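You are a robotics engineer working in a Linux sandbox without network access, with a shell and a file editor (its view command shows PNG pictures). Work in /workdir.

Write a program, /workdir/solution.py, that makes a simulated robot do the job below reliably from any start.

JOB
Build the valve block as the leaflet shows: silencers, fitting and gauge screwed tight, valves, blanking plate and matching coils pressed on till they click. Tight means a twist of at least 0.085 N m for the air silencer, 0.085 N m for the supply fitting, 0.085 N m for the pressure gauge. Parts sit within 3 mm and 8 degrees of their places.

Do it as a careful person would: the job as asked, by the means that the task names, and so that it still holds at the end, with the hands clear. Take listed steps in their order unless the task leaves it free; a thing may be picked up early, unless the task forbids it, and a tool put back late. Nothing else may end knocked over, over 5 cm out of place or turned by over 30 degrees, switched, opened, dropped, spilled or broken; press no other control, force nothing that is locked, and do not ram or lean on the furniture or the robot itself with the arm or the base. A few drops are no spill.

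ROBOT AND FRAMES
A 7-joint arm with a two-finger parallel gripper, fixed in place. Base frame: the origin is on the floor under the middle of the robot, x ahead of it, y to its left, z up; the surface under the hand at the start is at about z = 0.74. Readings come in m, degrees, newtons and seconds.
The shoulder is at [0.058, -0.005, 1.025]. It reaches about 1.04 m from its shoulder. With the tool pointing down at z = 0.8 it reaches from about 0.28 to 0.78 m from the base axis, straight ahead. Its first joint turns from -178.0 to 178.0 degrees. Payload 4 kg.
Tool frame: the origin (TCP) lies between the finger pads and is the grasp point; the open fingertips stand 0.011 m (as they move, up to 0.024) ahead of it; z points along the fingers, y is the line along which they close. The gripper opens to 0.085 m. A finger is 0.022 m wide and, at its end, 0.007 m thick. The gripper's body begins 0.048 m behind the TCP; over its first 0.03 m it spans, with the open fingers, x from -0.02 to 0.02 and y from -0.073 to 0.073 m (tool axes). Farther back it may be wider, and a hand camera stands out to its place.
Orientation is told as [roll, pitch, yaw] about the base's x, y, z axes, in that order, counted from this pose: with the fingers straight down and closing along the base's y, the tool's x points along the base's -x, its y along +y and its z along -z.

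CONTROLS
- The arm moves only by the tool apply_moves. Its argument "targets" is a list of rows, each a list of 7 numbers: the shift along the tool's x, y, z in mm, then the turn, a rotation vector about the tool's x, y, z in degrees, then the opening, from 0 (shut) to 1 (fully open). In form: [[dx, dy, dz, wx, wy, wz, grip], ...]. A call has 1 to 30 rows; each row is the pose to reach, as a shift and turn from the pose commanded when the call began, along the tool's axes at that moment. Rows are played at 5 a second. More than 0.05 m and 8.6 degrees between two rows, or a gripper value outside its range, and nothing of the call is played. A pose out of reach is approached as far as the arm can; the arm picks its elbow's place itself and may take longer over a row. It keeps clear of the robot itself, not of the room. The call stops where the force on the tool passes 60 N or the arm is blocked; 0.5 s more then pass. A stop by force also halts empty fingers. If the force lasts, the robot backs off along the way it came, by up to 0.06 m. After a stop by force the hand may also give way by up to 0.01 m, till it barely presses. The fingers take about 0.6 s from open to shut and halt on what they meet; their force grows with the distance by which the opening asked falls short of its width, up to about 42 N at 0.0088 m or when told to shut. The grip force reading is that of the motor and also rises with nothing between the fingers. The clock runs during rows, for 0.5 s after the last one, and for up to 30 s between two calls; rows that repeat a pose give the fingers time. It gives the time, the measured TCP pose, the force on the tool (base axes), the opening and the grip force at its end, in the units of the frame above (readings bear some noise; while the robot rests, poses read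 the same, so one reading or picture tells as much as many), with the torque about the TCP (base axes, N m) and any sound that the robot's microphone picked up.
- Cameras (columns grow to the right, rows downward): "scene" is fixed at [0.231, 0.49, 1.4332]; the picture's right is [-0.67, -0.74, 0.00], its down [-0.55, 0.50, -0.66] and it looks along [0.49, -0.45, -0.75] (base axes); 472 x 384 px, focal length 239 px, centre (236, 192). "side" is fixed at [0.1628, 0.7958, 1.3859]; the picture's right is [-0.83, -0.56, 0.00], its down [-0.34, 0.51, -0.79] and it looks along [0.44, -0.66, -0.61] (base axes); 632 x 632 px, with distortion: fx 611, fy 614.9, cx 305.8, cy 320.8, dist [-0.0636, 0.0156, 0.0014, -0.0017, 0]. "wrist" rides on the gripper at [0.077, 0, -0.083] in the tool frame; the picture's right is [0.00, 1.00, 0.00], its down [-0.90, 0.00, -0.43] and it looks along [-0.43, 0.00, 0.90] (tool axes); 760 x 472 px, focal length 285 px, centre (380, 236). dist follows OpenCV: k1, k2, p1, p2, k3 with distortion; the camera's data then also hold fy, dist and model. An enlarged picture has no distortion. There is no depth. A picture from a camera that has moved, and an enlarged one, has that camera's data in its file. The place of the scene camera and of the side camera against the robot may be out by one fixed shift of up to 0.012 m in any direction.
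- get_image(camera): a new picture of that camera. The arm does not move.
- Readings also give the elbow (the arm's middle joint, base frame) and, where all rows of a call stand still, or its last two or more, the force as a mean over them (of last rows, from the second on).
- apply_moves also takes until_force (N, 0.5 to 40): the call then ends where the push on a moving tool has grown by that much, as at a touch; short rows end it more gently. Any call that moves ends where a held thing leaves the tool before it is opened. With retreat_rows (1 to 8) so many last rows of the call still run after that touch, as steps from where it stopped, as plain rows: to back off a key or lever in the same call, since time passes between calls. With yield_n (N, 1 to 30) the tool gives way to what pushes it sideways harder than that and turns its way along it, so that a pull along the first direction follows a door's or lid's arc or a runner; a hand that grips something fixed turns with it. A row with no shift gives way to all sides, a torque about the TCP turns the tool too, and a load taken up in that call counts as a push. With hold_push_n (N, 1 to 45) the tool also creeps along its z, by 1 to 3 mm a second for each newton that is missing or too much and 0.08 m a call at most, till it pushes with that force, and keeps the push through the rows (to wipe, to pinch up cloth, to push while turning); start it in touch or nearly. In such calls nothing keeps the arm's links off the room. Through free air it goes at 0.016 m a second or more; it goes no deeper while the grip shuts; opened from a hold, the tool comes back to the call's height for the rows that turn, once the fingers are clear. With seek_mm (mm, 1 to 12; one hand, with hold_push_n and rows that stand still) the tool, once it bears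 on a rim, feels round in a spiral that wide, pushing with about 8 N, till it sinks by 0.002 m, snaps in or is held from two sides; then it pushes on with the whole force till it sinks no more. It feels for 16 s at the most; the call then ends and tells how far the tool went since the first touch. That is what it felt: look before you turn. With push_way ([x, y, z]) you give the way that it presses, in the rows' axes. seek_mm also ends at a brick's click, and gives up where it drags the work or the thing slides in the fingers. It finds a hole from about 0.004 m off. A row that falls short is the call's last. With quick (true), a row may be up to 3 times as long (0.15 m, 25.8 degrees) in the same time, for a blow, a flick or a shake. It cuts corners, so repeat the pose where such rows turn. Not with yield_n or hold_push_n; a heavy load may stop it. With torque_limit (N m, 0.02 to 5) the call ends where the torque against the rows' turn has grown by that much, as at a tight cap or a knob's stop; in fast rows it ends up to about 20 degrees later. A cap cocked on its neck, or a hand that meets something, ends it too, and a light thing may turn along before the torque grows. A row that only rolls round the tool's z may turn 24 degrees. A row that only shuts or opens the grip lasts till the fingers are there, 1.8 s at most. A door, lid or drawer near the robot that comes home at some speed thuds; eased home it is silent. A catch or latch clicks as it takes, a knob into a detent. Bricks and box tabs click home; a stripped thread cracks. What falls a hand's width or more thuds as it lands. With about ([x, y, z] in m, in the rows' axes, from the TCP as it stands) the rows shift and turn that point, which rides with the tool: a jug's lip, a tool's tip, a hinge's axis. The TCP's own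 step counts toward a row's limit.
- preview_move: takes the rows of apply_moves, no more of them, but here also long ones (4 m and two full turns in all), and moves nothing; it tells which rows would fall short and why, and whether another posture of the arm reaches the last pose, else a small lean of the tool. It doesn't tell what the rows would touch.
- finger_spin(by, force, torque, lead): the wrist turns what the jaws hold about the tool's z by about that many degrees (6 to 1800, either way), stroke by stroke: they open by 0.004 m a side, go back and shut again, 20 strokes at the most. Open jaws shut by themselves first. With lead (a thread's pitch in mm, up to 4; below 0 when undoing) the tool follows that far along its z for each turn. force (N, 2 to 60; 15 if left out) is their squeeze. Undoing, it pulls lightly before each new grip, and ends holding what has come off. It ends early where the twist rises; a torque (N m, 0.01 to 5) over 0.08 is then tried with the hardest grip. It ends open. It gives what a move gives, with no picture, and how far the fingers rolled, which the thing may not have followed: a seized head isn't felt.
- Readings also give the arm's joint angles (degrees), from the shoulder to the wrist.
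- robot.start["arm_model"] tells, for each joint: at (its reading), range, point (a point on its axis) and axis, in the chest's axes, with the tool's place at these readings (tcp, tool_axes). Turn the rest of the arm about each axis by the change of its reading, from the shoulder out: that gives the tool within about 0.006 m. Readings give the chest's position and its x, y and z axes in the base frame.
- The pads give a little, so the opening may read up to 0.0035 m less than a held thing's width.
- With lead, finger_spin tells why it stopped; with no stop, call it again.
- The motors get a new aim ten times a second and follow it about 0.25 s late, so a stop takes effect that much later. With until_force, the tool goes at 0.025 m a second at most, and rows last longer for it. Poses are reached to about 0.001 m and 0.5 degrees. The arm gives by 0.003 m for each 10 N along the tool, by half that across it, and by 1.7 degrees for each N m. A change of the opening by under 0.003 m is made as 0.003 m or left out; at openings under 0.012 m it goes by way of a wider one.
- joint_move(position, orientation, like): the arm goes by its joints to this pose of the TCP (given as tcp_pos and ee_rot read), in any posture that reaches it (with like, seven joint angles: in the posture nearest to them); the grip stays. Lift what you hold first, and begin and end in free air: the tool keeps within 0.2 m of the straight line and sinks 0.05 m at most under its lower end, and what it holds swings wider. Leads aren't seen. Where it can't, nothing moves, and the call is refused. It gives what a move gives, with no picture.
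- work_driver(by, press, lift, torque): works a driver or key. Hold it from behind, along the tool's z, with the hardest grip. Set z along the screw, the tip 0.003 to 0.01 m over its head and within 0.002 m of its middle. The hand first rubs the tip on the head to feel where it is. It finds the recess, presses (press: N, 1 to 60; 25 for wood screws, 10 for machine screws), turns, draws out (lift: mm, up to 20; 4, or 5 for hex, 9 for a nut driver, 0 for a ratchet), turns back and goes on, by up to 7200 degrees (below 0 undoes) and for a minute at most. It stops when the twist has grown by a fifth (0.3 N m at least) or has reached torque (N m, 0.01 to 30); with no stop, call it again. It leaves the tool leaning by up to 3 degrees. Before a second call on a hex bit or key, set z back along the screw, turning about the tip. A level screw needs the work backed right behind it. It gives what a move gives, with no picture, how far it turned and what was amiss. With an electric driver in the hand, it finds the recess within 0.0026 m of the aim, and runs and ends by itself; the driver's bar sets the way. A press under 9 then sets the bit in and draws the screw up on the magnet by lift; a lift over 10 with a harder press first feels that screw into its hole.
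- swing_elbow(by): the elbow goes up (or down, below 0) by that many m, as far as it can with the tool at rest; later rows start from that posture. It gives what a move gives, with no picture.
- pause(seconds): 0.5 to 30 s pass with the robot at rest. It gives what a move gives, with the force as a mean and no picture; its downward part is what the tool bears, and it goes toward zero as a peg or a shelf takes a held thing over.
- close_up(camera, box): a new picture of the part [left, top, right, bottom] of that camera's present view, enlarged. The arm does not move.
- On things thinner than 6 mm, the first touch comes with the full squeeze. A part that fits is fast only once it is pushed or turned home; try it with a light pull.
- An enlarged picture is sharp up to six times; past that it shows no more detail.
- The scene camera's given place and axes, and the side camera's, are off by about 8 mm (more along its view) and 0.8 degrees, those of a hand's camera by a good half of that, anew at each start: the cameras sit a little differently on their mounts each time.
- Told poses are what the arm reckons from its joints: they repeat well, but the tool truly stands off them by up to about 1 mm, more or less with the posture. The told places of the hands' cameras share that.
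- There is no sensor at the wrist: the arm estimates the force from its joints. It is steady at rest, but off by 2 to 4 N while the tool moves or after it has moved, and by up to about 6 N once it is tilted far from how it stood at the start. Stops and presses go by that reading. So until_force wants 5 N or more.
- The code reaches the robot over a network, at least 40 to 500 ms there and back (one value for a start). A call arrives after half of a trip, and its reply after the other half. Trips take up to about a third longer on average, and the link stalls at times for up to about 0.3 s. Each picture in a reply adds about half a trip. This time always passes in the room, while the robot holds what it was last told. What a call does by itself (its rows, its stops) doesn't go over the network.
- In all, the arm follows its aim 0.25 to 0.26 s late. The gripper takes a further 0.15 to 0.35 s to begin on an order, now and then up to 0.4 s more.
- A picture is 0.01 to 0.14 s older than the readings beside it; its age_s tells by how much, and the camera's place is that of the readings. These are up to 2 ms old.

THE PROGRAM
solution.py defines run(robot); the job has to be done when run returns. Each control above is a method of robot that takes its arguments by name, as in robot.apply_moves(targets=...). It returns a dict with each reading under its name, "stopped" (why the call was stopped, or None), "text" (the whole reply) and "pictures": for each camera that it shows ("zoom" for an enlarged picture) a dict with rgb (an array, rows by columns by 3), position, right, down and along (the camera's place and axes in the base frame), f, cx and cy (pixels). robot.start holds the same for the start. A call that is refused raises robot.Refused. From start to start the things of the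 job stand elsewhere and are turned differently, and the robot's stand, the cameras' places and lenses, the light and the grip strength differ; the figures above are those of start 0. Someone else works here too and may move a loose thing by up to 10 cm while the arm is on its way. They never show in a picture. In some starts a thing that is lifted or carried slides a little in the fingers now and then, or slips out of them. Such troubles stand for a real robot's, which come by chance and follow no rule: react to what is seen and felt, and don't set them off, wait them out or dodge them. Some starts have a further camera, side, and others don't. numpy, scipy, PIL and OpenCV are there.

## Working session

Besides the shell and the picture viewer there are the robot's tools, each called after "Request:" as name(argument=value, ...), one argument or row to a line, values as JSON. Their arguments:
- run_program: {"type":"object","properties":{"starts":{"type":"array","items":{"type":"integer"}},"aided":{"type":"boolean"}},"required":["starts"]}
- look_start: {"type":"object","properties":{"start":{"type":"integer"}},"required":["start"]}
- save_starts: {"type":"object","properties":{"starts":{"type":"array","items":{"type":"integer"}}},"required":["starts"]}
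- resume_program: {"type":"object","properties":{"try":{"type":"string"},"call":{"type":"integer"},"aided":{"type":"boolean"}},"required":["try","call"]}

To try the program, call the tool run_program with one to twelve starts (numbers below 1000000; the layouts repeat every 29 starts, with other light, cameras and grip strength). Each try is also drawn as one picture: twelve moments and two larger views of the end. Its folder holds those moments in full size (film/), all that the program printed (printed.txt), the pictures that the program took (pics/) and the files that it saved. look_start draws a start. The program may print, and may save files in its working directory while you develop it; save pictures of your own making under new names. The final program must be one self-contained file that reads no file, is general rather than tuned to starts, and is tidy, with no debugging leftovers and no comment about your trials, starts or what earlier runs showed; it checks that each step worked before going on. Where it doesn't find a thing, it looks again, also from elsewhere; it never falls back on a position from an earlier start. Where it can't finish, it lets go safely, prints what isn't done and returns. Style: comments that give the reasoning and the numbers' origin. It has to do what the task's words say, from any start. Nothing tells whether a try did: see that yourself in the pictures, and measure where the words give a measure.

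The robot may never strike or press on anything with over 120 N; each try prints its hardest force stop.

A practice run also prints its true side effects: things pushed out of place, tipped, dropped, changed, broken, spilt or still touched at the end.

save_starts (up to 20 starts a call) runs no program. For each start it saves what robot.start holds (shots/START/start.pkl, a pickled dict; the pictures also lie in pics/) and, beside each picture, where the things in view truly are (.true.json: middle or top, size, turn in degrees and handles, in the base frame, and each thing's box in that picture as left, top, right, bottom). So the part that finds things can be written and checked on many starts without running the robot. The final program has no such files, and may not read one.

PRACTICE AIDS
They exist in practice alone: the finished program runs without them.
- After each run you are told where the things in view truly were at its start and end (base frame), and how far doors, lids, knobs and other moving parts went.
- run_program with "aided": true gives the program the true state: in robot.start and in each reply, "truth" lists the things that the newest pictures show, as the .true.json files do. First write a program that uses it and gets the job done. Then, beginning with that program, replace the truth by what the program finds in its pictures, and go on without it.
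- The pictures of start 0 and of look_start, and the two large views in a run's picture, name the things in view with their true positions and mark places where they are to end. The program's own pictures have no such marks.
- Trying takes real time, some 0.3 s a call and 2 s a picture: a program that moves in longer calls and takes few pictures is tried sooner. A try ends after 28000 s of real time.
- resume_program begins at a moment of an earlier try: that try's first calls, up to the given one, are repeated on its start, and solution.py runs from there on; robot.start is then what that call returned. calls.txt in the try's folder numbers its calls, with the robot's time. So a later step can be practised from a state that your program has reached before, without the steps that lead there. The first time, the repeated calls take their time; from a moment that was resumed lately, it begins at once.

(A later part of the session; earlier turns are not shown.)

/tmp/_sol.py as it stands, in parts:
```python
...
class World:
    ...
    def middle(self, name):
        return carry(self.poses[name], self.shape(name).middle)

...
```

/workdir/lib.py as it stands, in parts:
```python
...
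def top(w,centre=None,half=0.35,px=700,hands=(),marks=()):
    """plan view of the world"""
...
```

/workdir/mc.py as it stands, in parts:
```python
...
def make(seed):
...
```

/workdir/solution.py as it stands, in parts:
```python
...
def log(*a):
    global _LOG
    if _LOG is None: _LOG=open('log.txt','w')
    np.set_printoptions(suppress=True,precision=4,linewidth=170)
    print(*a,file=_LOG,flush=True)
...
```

Request:
run_program(
  starts=[53,56,58,59,61,62,63,64,66,68],
  aided=false,
)

```text
start 53: the program ran to its end; ended at 1718 s after 767 calls; force stops 0; side effects: none; picture: runs/018_start53/film.png
truly, at the start (base frame, m): valve manifold middle [0.748, 0.053, 0.756], turned -85.0 degrees; air silencer middle [0.768, 0.359, 0.748], turned 42.0 degrees; air silencer middle [0.638, 0.003, 0.748], turned -103.0 degrees; supply fitting middle [0.609, 0.26, 0.749], turned -144.0 degrees; pressure gauge middle [0.652, 0.395, 0.76], turned 156.0 degrees; blue valve middle [0.899, -0.22, 0.75], turned -31.0 degrees; red valve middle [0.617, -0.107, 0.75], turned 120.0 degrees; yellow valve middle [0.834, -0.356, 0.75], turned -158.0 degrees; blanking plate middle [0.598, 0.105, 0.752], turned 128.0 degrees; blue solenoid coil middle [0.591, -0.309, 0.753], turned 50.0 degrees; red solenoid coil middle [0.579, -0.226, 0.753], turned 121.0 degrees; yellow solenoid coil middle [0.65, -0.25, 0.753], turned -29.0 degrees
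truly, at the end (base frame, m): valve manifold middle [0.749, 0.053, 0.756], turned -86.0 degrees; air silencer middle [0.717, 0.161, 0.785], turned 127.0 degrees; air silencer middle [0.769, 0.165, 0.785], turned 128.0 degrees; supply fitting middle [0.721, 0.111, 0.782], turned 93.0 degrees; pressure gauge middle [0.77, 0.115, 0.79], turned -99.0 degrees; blue valve middle [0.75, 0.066, 0.796], turned -86.0 degrees; red valve middle [0.753, 0.026, 0.796], turned -86.0 degrees; yellow valve middle [0.755, -0.014, 0.796], turned -86.0 degrees; blanking plate middle [0.758, -0.054, 0.776], turned 94.0 degrees; blue solenoid coil middle [0.772, 0.068, 0.815], turned 110.0 degrees; red solenoid coil middle [0.775, 0.028, 0.815], turned 126.0 degrees; yellow solenoid coil middle [0.777, -0.012, 0.815], turned -5.0 degrees; valve block leaflet middle [0.909, 0.106, 0.873], turned -93.0 degrees; valve holder middle [0.728, -0.194, 0.747], turned -90.0 degrees
The valve block is built.

start 56: the program ran to its end; ended at 1768 s after 715 calls; force stops 0; side effects: none; picture: runs/018_start56/film.png
truly, at the start (base frame, m): valve manifold middle [0.701, 0.012, 0.756], turned -89.0 degrees; air silencer middle [0.704, 0.36, 0.748], turned -52.0 degrees; air silencer middle [0.602, 0.046, 0.748], turned -149.0 degrees; supply fitting middle [0.726, 0.234, 0.749], turned 164.0 degrees; pressure gauge middle [0.543, 0.115, 0.76], turned 148.0 degrees; blue valve middle [0.579, -0.054, 0.75], turned 31.0 degrees; red valve middle [0.535, -0.418, 0.75], turned 142.0 degrees; yellow valve middle [0.493, -0.023, 0.75], turned -122.0 degrees; blanking plate middle [0.681, -0.254, 0.759], turned -86.0 degrees; blue solenoid coil middle [0.774, -0.287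, 0.753], turned 133.0 degrees; red solenoid coil middle [0.517, -0.141, 0.753], turned 134.0 degrees; yellow solenoid coil middle [0.577, -0.18, 0.753], turned -53.0 degrees; fitting holder middle [0.643, 0.26, 0.747], turned -90.0 degrees
truly, at the end (base frame, m): valve manifold middle [0.701, 0.012, 0.756], turned -89.0 degrees; air silencer middle [0.675, 0.122, 0.785], turned 61.0 degrees; air silencer middle [0.727, 0.123, 0.785], turned 121.0 degrees; supply fitting middle [0.676, 0.072, 0.782], turned -179.0 degrees; pressure gauge middle [0.726, 0.073, 0.79], turned 82.0 degrees; blue valve middle [0.703, 0.025, 0.797], turned -89.0 degrees; red valve middle [0.704, -0.015, 0.797], turned -89.0 degrees; yellow valve middle [0.704, -0.055, 0.796], turned -89.0 degrees; blanking plate middle [0.704, -0.095, 0.776], turned -89.0 degrees; blue solenoid coil middle [0.725, 0.026, 0.815], turned 110.0 degrees; red solenoid coil middle [0.726, -0.014, 0.815], turned 170.0 degrees; yellow solenoid coil middle [0.726, -0.054, 0.815], turned -45.0 degrees; valve block leaflet middle [0.864, 0.013, 0.873], turned -90.0 degrees; valve holder middle [0.682, -0.277, 0.747], turned -85.0 degrees
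The valve block is built.

start 58: the program ran to its end; ended at 1468 s after 669 calls; force stops 0; side effects: none; picture: runs/018_start58/film.png
truly, at the start (base frame, m): valve manifold middle [0.631, 0.19, 0.756], turned 46.0 degrees; air silencer middle [0.612, 0.355, 0.748], turned -112.0 degrees; air silencer middle [0.648, 0.559, 0.748], turned 143.0 degrees; supply fitting middle [0.548, 0.348, 0.749], turned 96.0 degrees; pressure gauge middle [0.566, 0.559, 0.76], turned -76.0 degrees; blue valve middle [0.743, -0.219, 0.75], turned -105.0 degrees; red valve middle [0.625, -0.168, 0.751], turned -139.0 degrees; yellow valve middle [0.862, -0.08, 0.75], turned 175.0 degrees; blanking plate middle [0.678, -0.022, 0.759], turned -90.0 degrees; blue solenoid coil middle [0.563, -0.062, 0.753], turned -53.0 degrees; red solenoid coil middle [0.536, 0.024, 0.753], turned 11.0 degrees; yellow solenoid coil middle [0.593, 0.022, 0.753], turned 118.0 degrees
truly, at the end (base frame, m): valve manifold middle [0.631, 0.19, 0.756], turned 46.0 degrees; air silencer middle [0.534, 0.131, 0.785], turned 106.0 degrees; air silencer middle [0.572, 0.094, 0.785], turned 51.0 degrees; supply fitting middle [0.606, 0.13, 0.782], turned 45.0 degrees; pressure gauge middle [0.571, 0.165, 0.79], turned 130.0 degrees; blue valve middle [0.621, 0.182, 0.797], turned 46.0 degrees; red valve middle [0.649, 0.21, 0.797], turned 46.0 degrees; yellow valve middle [0.677, 0.239, 0.797], turned 46.0 degrees; blanking plate middle [0.705, 0.268, 0.776], turned -134.0 degrees; blue solenoid coil middle [0.606, 0.197, 0.815], turned -38.0 degrees; red solenoid coil middle [0.633, 0.226, 0.815], turned 29.0 degrees; yellow solenoid coil middle [0.662, 0.255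, 0.815], turned 164.0 degrees; valve holder middle [0.678, -0.045, 0.747], turned -90.0 degrees; valve block leaflet middle [0.867, 0.22, 0.873], turned -90.0 degrees
The valve block is built.

start 59: the program ran to its end; ended at 1849 s after 865 calls; force stops 0; side effects: none; picture: runs/018_start59/film.png
truly, at the start (base frame, m): valve manifold middle [0.697, 0.125, 0.756], turned 85.0 degrees; air silencer middle [0.55, 0.505, 0.748], turned -169.0 degrees; air silencer middle [0.846, 0.408, 0.748], turned 58.0 degrees; supply fitting middle [0.6, 0.272, 0.749], turned 7.0 degrees; pressure gauge middle [0.699, 0.513, 0.76], turned 73.0 degrees; blue valve middle [0.686, -0.324, 0.75], turned -94.0 degrees; red valve middle [0.571, -0.057, 0.75], turned 35.0 degrees; yellow valve middle [0.556, 0.122, 0.75], turned 33.0 degrees; blanking plate middle [0.793, -0.189, 0.752], turned 149.0 degrees; blue solenoid coil middle [0.541, -0.163, 0.753], turned 22.0 degrees; red solenoid coil middle [0.604, -0.261, 0.753], turned 154.0 degrees; yellow solenoid coil middle [0.548, -0.261, 0.753], turned 73.0 degrees; valve holder middle [0.678, -0.145, 0.747], turned -90.0 degrees
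truly, at the end (base frame, m): valve manifold middle [0.695, 0.125, 0.756], turned 86.0 degrees; air silencer middle [0.66, 0.017, 0.785], turned -180.0 degrees; air silencer middle [0.712, 0.013, 0.785], turned 178.0 degrees; supply fitting middle [0.715, 0.063, 0.782], turned -93.0 degrees; pressure gauge middle [0.666, 0.066, 0.79], turned 104.0 degrees; blue valve middle [0.693, 0.112, 0.797], turned 86.0 degrees; red valve middle [0.696, 0.152, 0.796], turned 86.0 degrees; yellow valve middle [0.698, 0.192, 0.796], turned 86.0 degrees; blanking plate middle [0.7, 0.232, 0.776], turned 86.0 degrees; blue solenoid coil middle [0.671, 0.113, 0.815], turned 41.0 degrees; red solenoid coil middle [0.674, 0.153, 0.815], turned -90.0 degrees; yellow solenoid coil middle [0.676, 0.193, 0.815], turned 2.0 degrees; valve holder middle [0.678, -0.145, 0.747], turned -90.0 degrees; valve block leaflet middle [0.872, 0.141, 0.873], turned -90.0 degrees
The valve block is built.

start 61: the program ran to its end; ended at 1277 s after 555 calls; force stops 0; side effects: none; picture: runs/018_start61/film.png
truly, at the start (base frame, m): valve manifold middle [0.648, 0.02, 0.756], turned -90.0 degrees; air silencer middle [0.668, 0.277, 0.748], turned -177.0 degrees; air silencer middle [0.718, 0.324, 0.748], turned -36.0 degrees; supply fitting middle [0.511, 0.227, 0.749], turned 165.0 degrees; pressure gauge middle [0.797, 0.332, 0.76], turned -11.0 degrees; blue valve middle [0.624, -0.16, 0.779], turned -45.0 degrees; red valve middle [0.545, -0.22, 0.773], turned -4.0 degrees; yellow valve middle [0.527, 0.126, 0.75], turned -95.0 degrees; blanking plate middle [0.503, -0.058, 0.752], turned -39.0 degrees; blue solenoid coil middle [0.524, -0.418, 0.753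], turned -148.0 degrees; red solenoid coil middle [0.738, -0.3, 0.753], turned -89.0 degrees; yellow solenoid coil middle [0.561, 0.04, 0.753], turned 96.0 degrees; valve holder middle [0.631, -0.243, 0.747], turned -89.0 degrees
truly, at the end (base frame, m): valve manifold middle [0.65, 0.02, 0.756], turned -90.0 degrees; air silencer middle [0.677, 0.13, 0.785], turned 31.0 degrees; air silencer middle [0.625, 0.13, 0.785], turned 1.0 degrees; supply fitting middle [0.625, 0.08, 0.782], turned 0.0 degrees; pressure gauge middle [0.675, 0.08, 0.79], turned 124.0 degrees; blue valve middle [0.652, 0.033, 0.796], turned -90.0 degrees; red valve middle [0.651, -0.007, 0.797], turned -90.0 degrees; yellow valve middle [0.651, -0.047, 0.797], turned -90.0 degrees; blanking plate middle [0.651, -0.087, 0.776], turned -90.0 degrees; blue solenoid coil middle [0.674, 0.033, 0.815], turned -121.0 degrees; red solenoid coil middle [0.673, -0.007, 0.815], turned -150.0 degrees; yellow solenoid coil middle [0.673, -0.047, 0.815], turned 90.0 degrees; valve block leaflet middle [0.819, 0.018, 0.873], turned -88.0 degrees; valve holder middle [0.631, -0.243, 0.747], turned -89.0 degrees
The valve block is built.

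start 62: the program ran to its end; ended at 1308 s after 592 calls; force stops 0; side effects: none; picture: runs/018_start62/film.png
truly, at the start (base frame, m): valve manifold middle [0.649, 0.166, 0.756], turned -93.0 degrees; air silencer middle [0.566, 0.502, 0.748], turned 61.0 degrees; air silencer middle [0.481, 0.313, 0.748], turned 3.0 degrees; supply fitting middle [0.556, 0.246, 0.749], turned 55.0 degrees; pressure gauge middle [0.47, 0.25, 0.76], turned 88.0 degrees; blue valve middle [0.473, 0.104, 0.75], turned -16.0 degrees; red valve middle [0.645, -0.223, 0.75], turned -48.0 degrees; yellow valve middle [0.531, -0.009, 0.75], turned 139.0 degrees; blanking plate middle [0.526, -0.105, 0.752], turned -121.0 degrees; blue solenoid coil middle [0.555, 0.112, 0.753], turned 46.0 degrees; red solenoid coil middle [0.736, -0.15, 0.753], turned 179.0 degrees; yellow solenoid coil middle [0.525, 0.195, 0.753], turned -103.0 degrees; red module box middle [0.443, -0.535, 0.753], turned -88.0 degrees; valve holder middle [0.628, -0.095, 0.747], turned -90.0 degrees; blue module box middle [0.343, -0.535, 0.753], turned -92.0 degrees
truly, at the end (base frame, m): valve manifold middle [0.649, 0.166, 0.756], turned -93.0 degrees; air silencer middle [0.63, 0.278, 0.785], turned 119.0 degrees; air silencer middle [0.682, 0.275, 0.785], turned 117.0 degrees; supply fitting middle [0.628, 0.228, 0.782], turned 27.0 degrees; pressure gauge middle [0.678, 0.225, 0.79], turned -148.0 degrees; blue valve middle [0.652, 0.179, 0.797], turned -93.0 degrees; red valve middle [0.649, 0.139, 0.797], turned -93.0 degrees; yellow valve middle [0.647, 0.099, 0.797], turned -93.0 degrees; blanking plate middle [0.645, 0.059, 0.776], turned -94.0 degrees; blue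 solenoid coil middle [0.674, 0.178, 0.815], turned 72.0 degrees; red solenoid coil middle [0.671, 0.138, 0.815], turned -154.0 degrees; yellow solenoid coil middle [0.669, 0.098, 0.815], turned -109.0 degrees; valve holder middle [0.628, -0.095, 0.747], turned -90.0 degrees; valve block leaflet middle [0.822, 0.167, 0.873], turned -90.0 degrees
The valve block is built.

start 63: the program ran to its end; ended at 1455 s after 665 calls; force stops 0; side effects: none; picture: runs/018_start63/film.png
truly, at the start (base frame, m): valve manifold middle [0.412, 0.5, 0.756], turned -44.0 degrees; air silencer middle [0.232, 0.52, 0.748], turned 85.0 degrees; air silencer middle [0.307, 0.417, 0.748], turned -84.0 degrees; supply fitting middle [0.151, 0.753, 0.749], turned 57.0 degrees; pressure gauge middle [0.232, 0.713, 0.76], turned 153.0 degrees; blue valve middle [0.669, 0.188, 0.754], turned -64.0 degrees; red valve middle [0.576, 0.09, 0.75], turned 62.0 degrees; yellow valve middle [0.642, 0.326, 0.755], turned 63.0 degrees; blanking plate middle [0.367, 0.394, 0.752], turned -40.0 degrees; blue solenoid coil middle [0.228, 0.431, 0.753], turned 141.0 degrees; red solenoid coil middle [0.459, 0.24, 0.753], turned 144.0 degrees; yellow solenoid coil middle [0.377, 0.316, 0.753], turned -159.0 degrees; valve holder middle [0.6, 0.274, 0.747], turned -36.0 degrees; valve block leaflet middle [0.516, 0.642, 0.873], turned -47.0 degrees; fitting holder middle [0.2, 0.639, 0.747], turned -45.0 degrees
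truly, at the end (base frame, m): valve manifold middle [0.409, 0.5, 0.756], turned -46.0 degrees; air silencer middle [0.352, 0.598, 0.785], turned 164.0 degrees; air silencer middle [0.315, 0.561, 0.785], turned 162.0 degrees; supply fitting middle [0.35, 0.525, 0.782], turned 135.0 degrees; pressure gauge middle [0.385, 0.56, 0.79], turned -28.0 degrees; blue valve middle [0.401, 0.51, 0.797], turned -46.0 degrees; red valve middle [0.429, 0.482, 0.797], turned -46.0 degrees; yellow valve middle [0.457, 0.453, 0.796], turned -46.0 degrees; blanking plate middle [0.485, 0.424, 0.776], turned -46.0 degrees; blue solenoid coil middle [0.417, 0.526, 0.815], turned -179.0 degrees; red solenoid coil middle [0.445, 0.497, 0.815], turned 163.0 degrees; yellow solenoid coil middle [0.473, 0.468, 0.815], turned -120.0 degrees; valve holder middle [0.6, 0.274, 0.747], turned -36.0 degrees; valve block leaflet middle [0.516, 0.642, 0.873], turned -47.0 degrees
The valve block is built.

start 64: the program ran to its end; ended at 1409 s after 640 calls; force stops 0; side effects: none; picture: runs/018_start64/film.png
truly, at the start (base frame, m): valve manifold middle [0.648, 0.15, 0.756], turned -87.0 degrees; air silencer middle [0.508, 0.222, 0.748], turned -79.0 degrees; air silencer middle [0.496, 0.411, 0.748], turned -7.0 degrees; supply fitting middle [0.482, 0.079, 0.749], turned -57.0 degrees; pressure gauge middle [0.534, 0.151, 0.76], turned -107.0 degrees; blue valve middle [0.706, -0.124, 0.751], turned -20.0 degrees; red valve middle [0.628, -0.262, 0.755], turned -91.0 degrees; yellow valve middle [0.53, -0.008, 0.75], turned 167.0 degrees; blanking plate middle [0.49, -0.149, 0.752], turned 17.0 degrees; blue solenoid coil middle [0.517, -0.293, 0.753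], turned -87.0 degrees; red solenoid coil middle [0.541, -0.225, 0.753], turned 113.0 degrees; yellow solenoid coil middle [0.783, -0.27, 0.753], turned -120.0 degrees; fitting holder middle [0.593, 0.36, 0.747], turned -90.0 degrees
truly, at the end (base frame, m): valve manifold middle [0.647, 0.152, 0.756], turned -89.0 degrees; air silencer middle [0.621, 0.261, 0.785], turned 32.0 degrees; air silencer middle [0.673, 0.262, 0.785], turned 122.0 degrees; supply fitting middle [0.621, 0.211, 0.782], turned 151.0 degrees; pressure gauge middle [0.671, 0.212, 0.79], turned -129.0 degrees; blue valve middle [0.648, 0.165, 0.797], turned -89.0 degrees; red valve middle [0.649, 0.125, 0.796], turned -89.0 degrees; yellow valve middle [0.649, 0.085, 0.797], turned -89.0 degrees; blanking plate middle [0.649, 0.045, 0.776], turned 91.0 degrees; blue solenoid coil middle [0.67, 0.165, 0.815], turned -58.0 degrees; red solenoid coil middle [0.671, 0.125, 0.815], turned 136.0 degrees; yellow solenoid coil middle [0.671, 0.085, 0.815], turned -120.0 degrees; valve holder middle [0.626, -0.142, 0.747], turned -89.0 degrees; valve block leaflet middle [0.822, 0.147, 0.873], turned -90.0 degrees
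The valve block is built.

start 66: the program ran to its end; ended at 1356 s after 610 calls; force stops 0; side effects: none; picture: runs/018_start66/film.png
truly, at the start (base frame, m): valve manifold middle [0.649, 0.119, 0.756], turned -92.0 degrees; air silencer middle [0.479, 0.131, 0.748], turned 108.0 degrees; air silencer middle [0.465, 0.059, 0.748], turned 7.0 degrees; supply fitting middle [0.544, 0.476, 0.749], turned 53.0 degrees; pressure gauge middle [0.512, 0.214, 0.76], turned 155.0 degrees; blue valve middle [0.511, -0.253, 0.75], turned -52.0 degrees; red valve middle [0.53, -0.133, 0.75], turned 57.0 degrees; yellow valve middle [0.637, -0.34, 0.75], turned -62.0 degrees; blanking plate middle [0.778, -0.2, 0.752], turned 148.0 degrees; blue solenoid coil middle [0.488, -0.008, 0.753], turned 37.0 degrees; red solenoid coil middle [0.554, 0.108, 0.753], turned -149.0 degrees; yellow solenoid coil middle [0.568, 0.029, 0.753], turned 6.0 degrees; valve holder middle [0.628, -0.145, 0.747], turned -90.0 degrees; valve block leaflet middle [0.816, 0.098, 0.873], turned -91.0 degrees
truly, at the end (base frame, m): valve manifold middle [0.649, 0.118, 0.756], turned -91.0 degrees; air silencer middle [0.679, 0.227, 0.785], turned 118.0 degrees; air silencer middle [0.627, 0.229, 0.785], turned 119.0 degrees; supply fitting middle [0.626, 0.179, 0.782], turned 29.0 degrees; pressure gauge middle [0.676, 0.177, 0.79], turned -168.0 degrees; blue valve middle [0.651, 0.131, 0.796], turned -91.0 degrees; red valve middle [0.65, 0.091, 0.797], turned -91.0 degrees; yellow valve middle [0.649, 0.051, 0.796], turned -91.0 degrees; blanking plate middle [0.648, 0.011, 0.776], turned -91.0 degrees; blue solenoid coil middle [0.673, 0.131, 0.815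], turned 61.0 degrees; red solenoid coil middle [0.672, 0.091, 0.815], turned -125.0 degrees; yellow solenoid coil middle [0.671, 0.051, 0.815], turned 58.0 degrees; valve holder middle [0.628, -0.144, 0.747], turned -90.0 degrees; valve block leaflet middle [0.816, 0.098, 0.873], turned -91.0 degrees
The valve block is built.

start 68: the program ran to its end; ended at 1330 s after 579 calls; force stops 0; side effects: none; picture: runs/018_start68/film.png
truly, at the start (base frame, m): valve manifold middle [0.734, 0.058, 0.756], turned -89.0 degrees; air silencer middle [0.632, 0.075, 0.748], turned -155.0 degrees; air silencer middle [0.587, 0.317, 0.748], turned 144.0 degrees; supply fitting middle [0.574, 0.082, 0.749], turned 91.0 degrees; pressure gauge middle [0.644, -0.018, 0.76], turned -81.0 degrees; blue valve middle [0.604, -0.323, 0.75], turned -156.0 degrees; red valve middle [0.725, -0.297, 0.757], turned -89.0 degrees; yellow valve middle [0.59, 0.184, 0.75], turned 78.0 degrees; blanking plate middle [0.872, -0.304, 0.752], turned 51.0 degrees; blue solenoid coil middle [0.576, -0.092, 0.753], turned 34.0 degrees; red solenoid coil middle [0.595, -0.235, 0.753], turned -115.0 degrees; yellow solenoid coil middle [0.584, -0.168, 0.753], turned -151.0 degrees; fitting holder middle [0.693, 0.31, 0.747], turned -90.0 degrees
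truly, at the end (base frame, m): valve manifold middle [0.735, 0.059, 0.756], turned -89.0 degrees; air silencer middle [0.761, 0.169, 0.785], turned 122.0 degrees; air silencer middle [0.709, 0.168, 0.785], turned 36.0 degrees; supply fitting middle [0.71, 0.118, 0.782], turned 92.0 degrees; pressure gauge middle [0.76, 0.119, 0.79], turned 119.0 degrees; blue valve middle [0.737, 0.072, 0.797], turned -89.0 degrees; red valve middle [0.738, 0.032, 0.796], turned -89.0 degrees; yellow valve middle [0.739, -0.008, 0.797], turned -89.0 degrees; blanking plate middle [0.739, -0.048, 0.776], turned 91.0 degrees; blue solenoid coil middle [0.759, 0.072, 0.815], turned 94.0 degrees; red solenoid coil middle [0.76, 0.032, 0.815], turned -50.0 degrees; yellow solenoid coil middle [0.761, -0.008, 0.815], turned -121.0 degrees; valve holder middle [0.728, -0.195, 0.747], turned -90.0 degrees; valve block leaflet middle [0.912, 0.115, 0.873], turned -93.0 degrees
The valve block is built.
```

```bash
cd /workdir && cp solution.py keep/sol018.py && rm -rf keep/src018 && cp -r src keep/src018; cat > sumr.sh <<'E'
#!/bin/bash
# sumr.sh RUNPREFIX : incidents of a batch
for d in runs/$1_start*; do echo "--- ${d#runs/}: $(grep -c 'checkpoint' $d/log.txt) cps, real $(grep -o 'real=[0-9]*' $d/log.txt | tail -1) tight $(grep '^screwed' $d/log.txt | awk '{printf "%s ", $(NF-1)}') clicks $(grep -c '^\(pressed\|pushed\).*True' $d/log.txt)"; grep -n "TROUBLE\|felt\|SLID\|pushed\|== final \[.\+\]\|set down\|thud\|crack" $d/log.txt | sed 's/^\([0-9]*\): *\(#[0-9]*\).*\(heard: [a-z, ]*\).*/\1: \2 \3/' | cut -c1-100 | tr '\n' ';' ; echo; done
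E
chmod +x sumr.sh; ./sumr.sh 018; grep -c OK mc0.txt; grep FAIL mc0.txt; ls runs/018_start53/film | tail -3; df -h . | tail -1
```

```text
--- 018_start53: 28 cps, real real=2135 tight 2 2 2 2  clicks 7
93:TROUBLE the silencer 1 slipped out of the fingers;260:TROUBLE the fitting is not as it was;473:TROUBLE the blue valve slipped out of the fingers;505: #371 heard: thud ;506:TROUBLE the blue valve slipped out of the fingers;618:TROUBLE the red valve slipped out of the fingers;801:TROUBLE the yellow valve slipped out of the fingers;
--- 018_start56: 27 cps, real real=2149 tight 2 2 2 2  clicks 7
87:TROUBLE the silencer 1 slipped out of the fingers;140:TROUBLE the silencer 1 is not as it was;251:TROUBLE the silencer 2 slipped out of the fingers;552:TROUBLE the blue valve slipped out of the fingers;
--- 018_start58: 24 cps, real real=1873 tight 2 2 2 2  clicks 7
169:TROUBLE the silencer 2 is not as it was;
--- 018_start59: 31 cps, real real=2326 tight 2 2 2 2  clicks 7
112:TROUBLE the silencer 1 slipped out of the fingers;155:felt 1.0 [ 0.2 -4.4];325:TROUBLE the fitting slipped out of the fingers;580:hold blue valve SLID 0.43 0.9 0.8 [-1.5  0.5 -0. ] [ 0.4  0.2 13.9] [-0.  -0.1  0. ];665:felt 11.4 [1.  3.4];672:hold red valve SLID 0.69 0.98 0.76 [-0.2 -0.  -0. ] [-3.2 -1.2  4.4] [ 0.  -0.3  0. ];685:felt 4.9 [-1.9 -0.9];770:felt 7.6 [-2.2 -0.9];837: #607 heard: thud ;838:TROUBLE the plate slipped out of the fingers;886:felt 2.4 [-0.2 -1.8];895:TROUBLE the plate did not click;918:pushed plate 32 1.4 [-8.4 -4.1 32. ] True;986: #713 heard: thud ;987:TROUBLE the red coil slipped out of the fingers;1070: #775 heard: thud ;1071:TROUBLE the yellow coil slipped out of the fingers;
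--- 018_start61: 20 cps, real real=1829 tight 2 2 2 2  clicks 7

--- 018_start62: 22 cps, real real=1784 tight 2 2 2 2  clicks 7

--- 018_start63: 24 cps, real real=2047 tight 2 2 2 2  clicks 7
568:TROUBLE the red valve did not click;601:TROUBLE the red valve is not as it was;865:felt -1.0 [ 0.1 -1.3];
--- 018_start64: 23 cps, real real=1996 tight 2 2 2 2  clicks 7
174:felt 0.7 [ 0.4 -3.4];425:felt -1.4 [-2.2  5.5];453:TROUBLE the blue valve slipped out of the fingers;
--- 018_start66: 21 cps, real real=1831 tight 2 2 2 2  clicks 7
359:felt 4.5 [-0.   0.2];594:felt 0.4 [-0.3  6. ];
--- 018_start68: 21 cps, real real=1823 tight 2 2 2 2  clicks 7

298
FAIL 1034 dropped 016_start16 blue valve [ 0.839 -0.095  0.75 ] 90 ['NONE'] 2.9
FAIL 1106 dropped 015_start4 red valve [ 0.683 -0.006  0.75 ] 90 ['NONE'] 20.8
09_1259s.png
10_1472s.png
11_1718s.png
/dev/vda        252G   12G   71G  14% /
```

View /workdir/runs/018_start53/film.png

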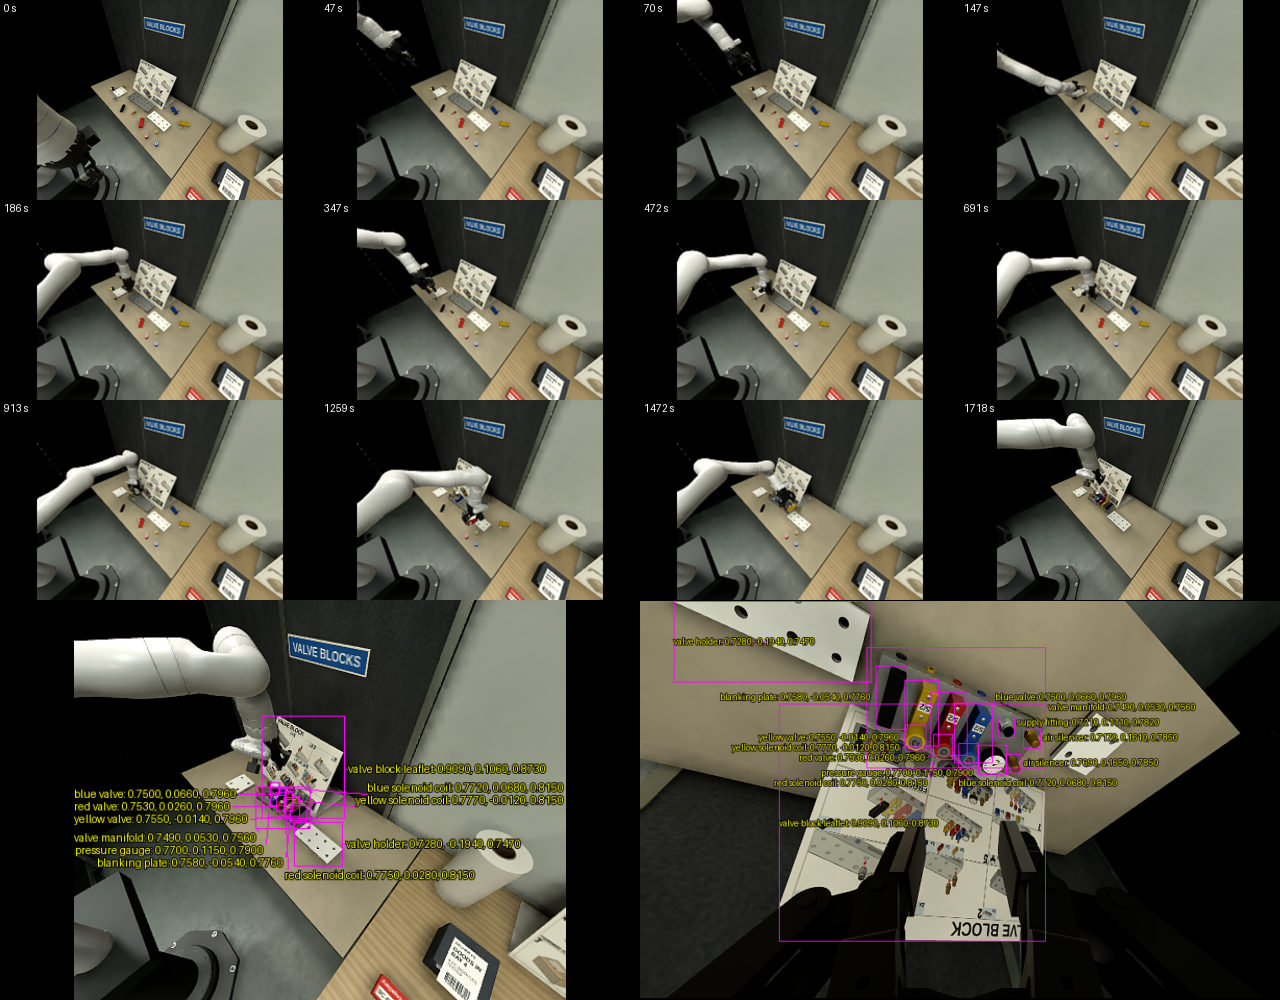

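```bash
cd /workdir && f(){ sed -n "$2,$3p" runs/018_start$1/log.txt | grep -v picture | sed 's/ q=\[[^]]*\]//; s/ gf=[0-9.]*//; s/apply_moves */am /; s/joint_move */jm /; s/ F=\[[^]]*\]//' | cut -c1-170; echo ...; }; f 53 462 540
```

```text
== at blue valve [ 0.8988 -0.2209  0.7495] 90
== move blue valve -> None cost 2.6 lean 120 w 9 [0.6482 0.0489 0.75  ]
  #339 t=977.3 am 4  p=[0.781, -0.2498, 0.9585] r=[-29.0, 0.8, 119.8] w=20.5 err[ 0.2  0.3 -0.6] 
  #340 t=979.6 jm p=[0.8835, -0.2388, 0.808] r=[-0.1, 29.9, 159.8] w=20.5 err[ 0.2 -0.1 -0.6] 
pre-grasp blue valve 0.96 0.58 [-0.5 -0.2 -0.  -0.   0.   0.2]
  #342 t=981.7 am 1  p=[0.8938, -0.2428, 0.789] r=[-0.2, 29.9, 159.7] w=20.5 err[ 0.3 -0.  -0.1] 
  #343 t=983.2 am 1 {'until_force': 10} p=[0.904, -0.2464, 0.7697] r=[-0.2, 29.9, 159.7] w=20.5 err[-0.1  0.2  0. ] 
  #344 t=986.1 am 4  p=[0.9042, -0.2462, 0.7701] r=[-0.1, 30.0, 159.7] w=8.8 err[0.1 0.4 0.4] 
  #345 t=987.3 am 3  p=[0.9038, -0.2467, 0.7995] r=[-0.1, 29.9, 159.7] w=8.8 err[-0.3 -0.1 -0.2] 
  #346 t=989.0 jm p=[0.8897, -0.2429, 0.8291] r=[-0.1, 29.8, 159.7] w=0.0 err[ 24.7  -6.4 -53.1] stopped: the held thing left the tool; the commanded pose is now the meas
TROUBLE the blue valve slipped out of the fingers
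  #347 t=990.5 am 4  p=[0.8918, -0.2433, 0.8391] r=[-0.2, 30.4, 159.7] w=0.0 err[ 2.1 -0.4 10. ] 
  #348 t=992.4 am 4  p=[0.8918, -0.2433, 0.8391] r=[-0.2, 30.4, 159.7] w=12.0 err[ 2.1 -0.4 10. ] 
  #349 t=994.2 am 2  p=[0.8707, -0.2362, 0.8771] r=[-0.2, 30.4, 159.7] w=12.0 err[ 2. -1.  9.] 
  #350 t=995.9 jm p=[0.7773, -0.0912, 0.9461] r=[0.2, 19.5, 169.8] w=12.0 err[-0.1  0.7  0.1] 
  #351 t=997.7 jm p=[0.6839, 0.0533, 1.0148] r=[-0.1, 8.2, -180.0] w=12.0 err[-0.3  0.3  0.4] 
block found manifold [0.99, 0.99, 0.51, 0.16] 0.77 0.3 0.0
  #353 t=1000.8 jm p=[0.6781, -0.0548, 1.01] r=[-0.1, 8.0, 165.0] w=12.0 err[ 0.4  0.9 -0.4] 
  #354 t=1002.1 jm p=[0.6714, -0.1624, 1.0053] r=[-0.1, 7.9, 150.1] w=12.0 err[-0.3  1.  -0.6] 
block found valve holder [0.98, 0.98, 0.09, 0.14] 1.0 0.5 0.0
== checkpoint 355 blue valve
  #356 t=1004.8 jm p=[0.7917, -0.1702, 0.9828] r=[4.2, 22.2, 151.4] w=12.0 err[-0.3 -0.5  0.9] 
  #358 t=1008.7 jm p=[0.7717, -0.2715, 0.9827] r=[-29.3, 0.6, 119.7] w=12.0 err[0.3 0.3 0.6] 
blue valve [(0.88, 0.98, [0.907, -0.22, 0.748], 90), (0.77, 0.83, [0.907, -0.22, 0.749], 89), (0.77, 0.83, [0.907, -0.22, 0.749], 89)]
== at blue valve [ 0.9069 -0.2205  0.7496] 90
== move blue valve -> None cost 2.5 lean 120 w 76 [0.6119 0.1682 0.75  ]
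  #360 t=1022.4 am 4  p=[0.7718, -0.2717, 0.9817] r=[-29.3, 0.6, 119.7] w=84.8 err[ 0.4  0.1 -0.4] 
  #361 t=1024.9 jm p=[0.8247, -0.2469, 0.8902] r=[-20.9, 19.8, 146.9] w=84.8 err[ 0.5  0.4 -0.4] 
  #362 t=1027.3 jm p=[0.8768, -0.222, 0.799] r=[0.0, 30.3, -176.4] w=84.8 err[ 0.3  0.4 -0.1] 
pre-grasp blue valve 0.98 1.0 [-0.2  0.2 -0.   0.   0.   0.1]
  #364 t=1028.8 am 1  p=[0.8872, -0.2207, 0.7795] r=[-0.1, 30.3, -176.5] w=84.8 err[-0.5  0.8 -0.1] 
  #365 t=1031.1 am 1 {'until_force': 10} p=[0.8992, -0.2202, 0.7603] r=[-0.1, 30.3, -176.5] w=84.8 err[0.2 0.6 0.1] 
  #366 t=1033.0 am 4  p=[0.8992, -0.2205, 0.7606] r=[0.1, 30.4, -176.5] w=76.0 err[0.2 0.3 0.4] 
  #367 t=1034.3 am 3  p=[0.8989, -0.2209, 0.7901] r=[0.2, 30.3, -176.5] w=76.0 err[-0.1 -0.1 -0.1] 
  #368 t=1036.1 jm p=[0.8988, -0.2215, 0.8722] r=[0.1, 30.3, -176.5] w=76.0 err[-0.2  0.2 -0.4] 
  #369 t=1039.5 jm p=[0.8033, -0.0839, 0.8716] r=[-0.3, 26.4, -149.1] w=76.0 err[ 0.  -0.4 -1. ] 
  #370 t=1041.5 jm p=[0.7067, 0.0546, 0.8722] r=[-1.2, 26.9, -120.2] w=76.0 err[-0.8 -0.1 -0.4] 
  #371 t=1043.7 jm p=[0.6129, 0.1925, 0.8742] r=[0.1, 29.8, -90.2] w=46.5 err[ 1.2 -0.3  1.6] heard: thud | stopped: the held thing left the tool; the commanded pose is n
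TROUBLE the blue valve slipped out of the fingers
  #372 t=1045.1 am 4  p=[0.6128, 0.1924, 0.8732] r=[0.1, 29.8, -90.2] w=0.0 err[-0.1 -0.1 -1. ] 
  #373 t=1047.0 am 4  p=[0.6128, 0.1924, 0.8732] r=[0.1, 29.8, -90.2] w=12.0 err[-0.1 -0.1 -1. ] 
  #374 t=1048.8 jm p=[0.6652, 0.094, 0.9442] r=[-2.4, 20.0, -103.9] w=12.0 err[ 0.2 -0.1  0.2] 
  #375 t=1050.9 jm p=[0.7168, -0.0038, 1.014] r=[0.1, 7.9, -120.0] w=12.0 err[ 0.1 -0.2 -0.4] 
block found manifold [0.99, 0.99, 0.49, 0.21] 0.76 0.4 0.0
  #377 t=1054.0 jm p=[0.6945, -0.1162, 1.0097] r=[0.1, 7.7, -135.0] w=12.0 err[ 0.2 -0.2 -0.6] 
  #378 t=1055.4 jm p=[0.6723, -0.2272, 1.006] r=[0.0, 8.0, -150.1] w=12.0 err[ 0.6  0.6 -0.1] 
block found valve holder [0.99, 0.99, 0.09, 0.1] 1.0 0.4 0.0
== checkpoint 379 blue valve
  #380 t=1059.0 jm p=[0.6589, -0.0453, 1.0063] r=[0.0, 7.3, -105.2] w=12.0 err[-0.  -0.   0.2] 
  #381 t=1061.3 jm p=[0.645, 0.1365, 1.0064] r=[-0.2, 7.7, -59.8] w=12.0 err[-0.4  0.2  0.3] 
  #383 t=1064.0 jm p=[0.5814, 0.2501, 1.0063] r=[-9.0, -20.9, -26.8] w=12.0 err[-0.5 -0.6  0.5] 
blue valve [(0.86, 0.94, [0.617, 0.191, 0.749], 90), (0.73, 0.79, [0.617, 0.191, 0.749], 89), (0.73, 0.79, [0.617, 0.191, 0.749], 89)]
== at blue valve [0.6167 0.1914 0.7496] 90
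== move blue valve -> valve holder cost 2.7 lean 45 w 76 [ 0.728  -0.1267  0.747 ]
  #385 t=1070.8 am 4  p=[0.5815, 0.25, 1.006] r=[-9.0, -20.8, -26.8] w=84.8 err[-0.4 -0.7  0.2] 
  #386 t=1073.3 jm p=[0.5924, 0.2327, 0.8983] r=[-10.0, -32.8, -44.6] w=84.8 err[ 0.1 -0.9 -0.5] 
  #387 t=1075.7 jm p=[0.6034, 0.2174, 0.7917] r=[0.1, -44.7, -62.8] w=84.8 err[ 0.1 -0.2 -0.1] 
pre-grasp blue valve 0.99 1.0 [ 0.  0. -0. -0.  0. -0.]
  #389 t=1076.9 am 1  p=[0.6109, 0.2039, 0.7757] r=[-0.1, -44.8, -62.7] w=84.8 err[ 0.3  0.4 -0.1] 
  #390 t=1078.6 am 1 {'until_force': 10} p=[0.6174, 0.1886, 0.7599] r=[-0.1, -44.8, -62.7] w=84.8 err[-0.4 -0.8  0. ] 
  #391 t=1080.5 am 4  p=[0.6175, 0.189, 0.7603] r=[0.0, -44.8, -62.8] w=76.0 err[-0.3 -0.4  0.4] 
  #392 t=1081.9 am 3  p=[0.6181, 0.1886, 0.7896] r=[-0.1, -44.8, -62.7] w=76.0 err[ 0.3 -0.8 -0.3] 
  #393 t=1083.2 jm p=[0.6186, 0.1883, 0.8504] r=[-0.1, -44.7, -62.7] w=76.0 err[ 0.1 -0.   0.4] 
  #394 t=1086.2 jm p=[0.6463, 0.1121, 0.85] r=[35.3, -30.2, -124.3] w=76.0 err[ 0.5 -0.  -0. ] 
  #395 t=1089.4 jm p=[0.6736, 0.0359, 0.8501] r=[45.1, 0.0, -166.2] w=76.0 err[ 0.4 -0.   0.1] 
  #396 t=1092.4 jm p=[0.7002, -0.0405, 0.8494] r=[35.5, 30.0, 152.1] w=76.0 err[-0.4 -0.3 -0.6] 
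  #397 t=1095.2 jm p=[0.728, -0.1168, 0.85] r=[0.2, 45.0, 90.4] w=76.0 err[ 0.1 -0.4 -0. ] 
  #398 t=1096.3 jm p=[0.728, -0.1169, 0.7976] r=[0.2, 45.0, 90.5] w=76.0 err[ 0.  -0.5  0.3] 
...
```

```bash
cd /workdir && cat > t28.py <<'E'
from mc import *
from t11 import why
ims=[]
for s in map(int,sys.argv[1:]):
    j,name,mode,run=make(s); ims.append(top(j.world,j.world.middle(name),0.2,500))
cv2.imwrite('v/a.png',np.hstack(ims))
E
python3 t28.py 1034 1106
```

```text
(no output)
```

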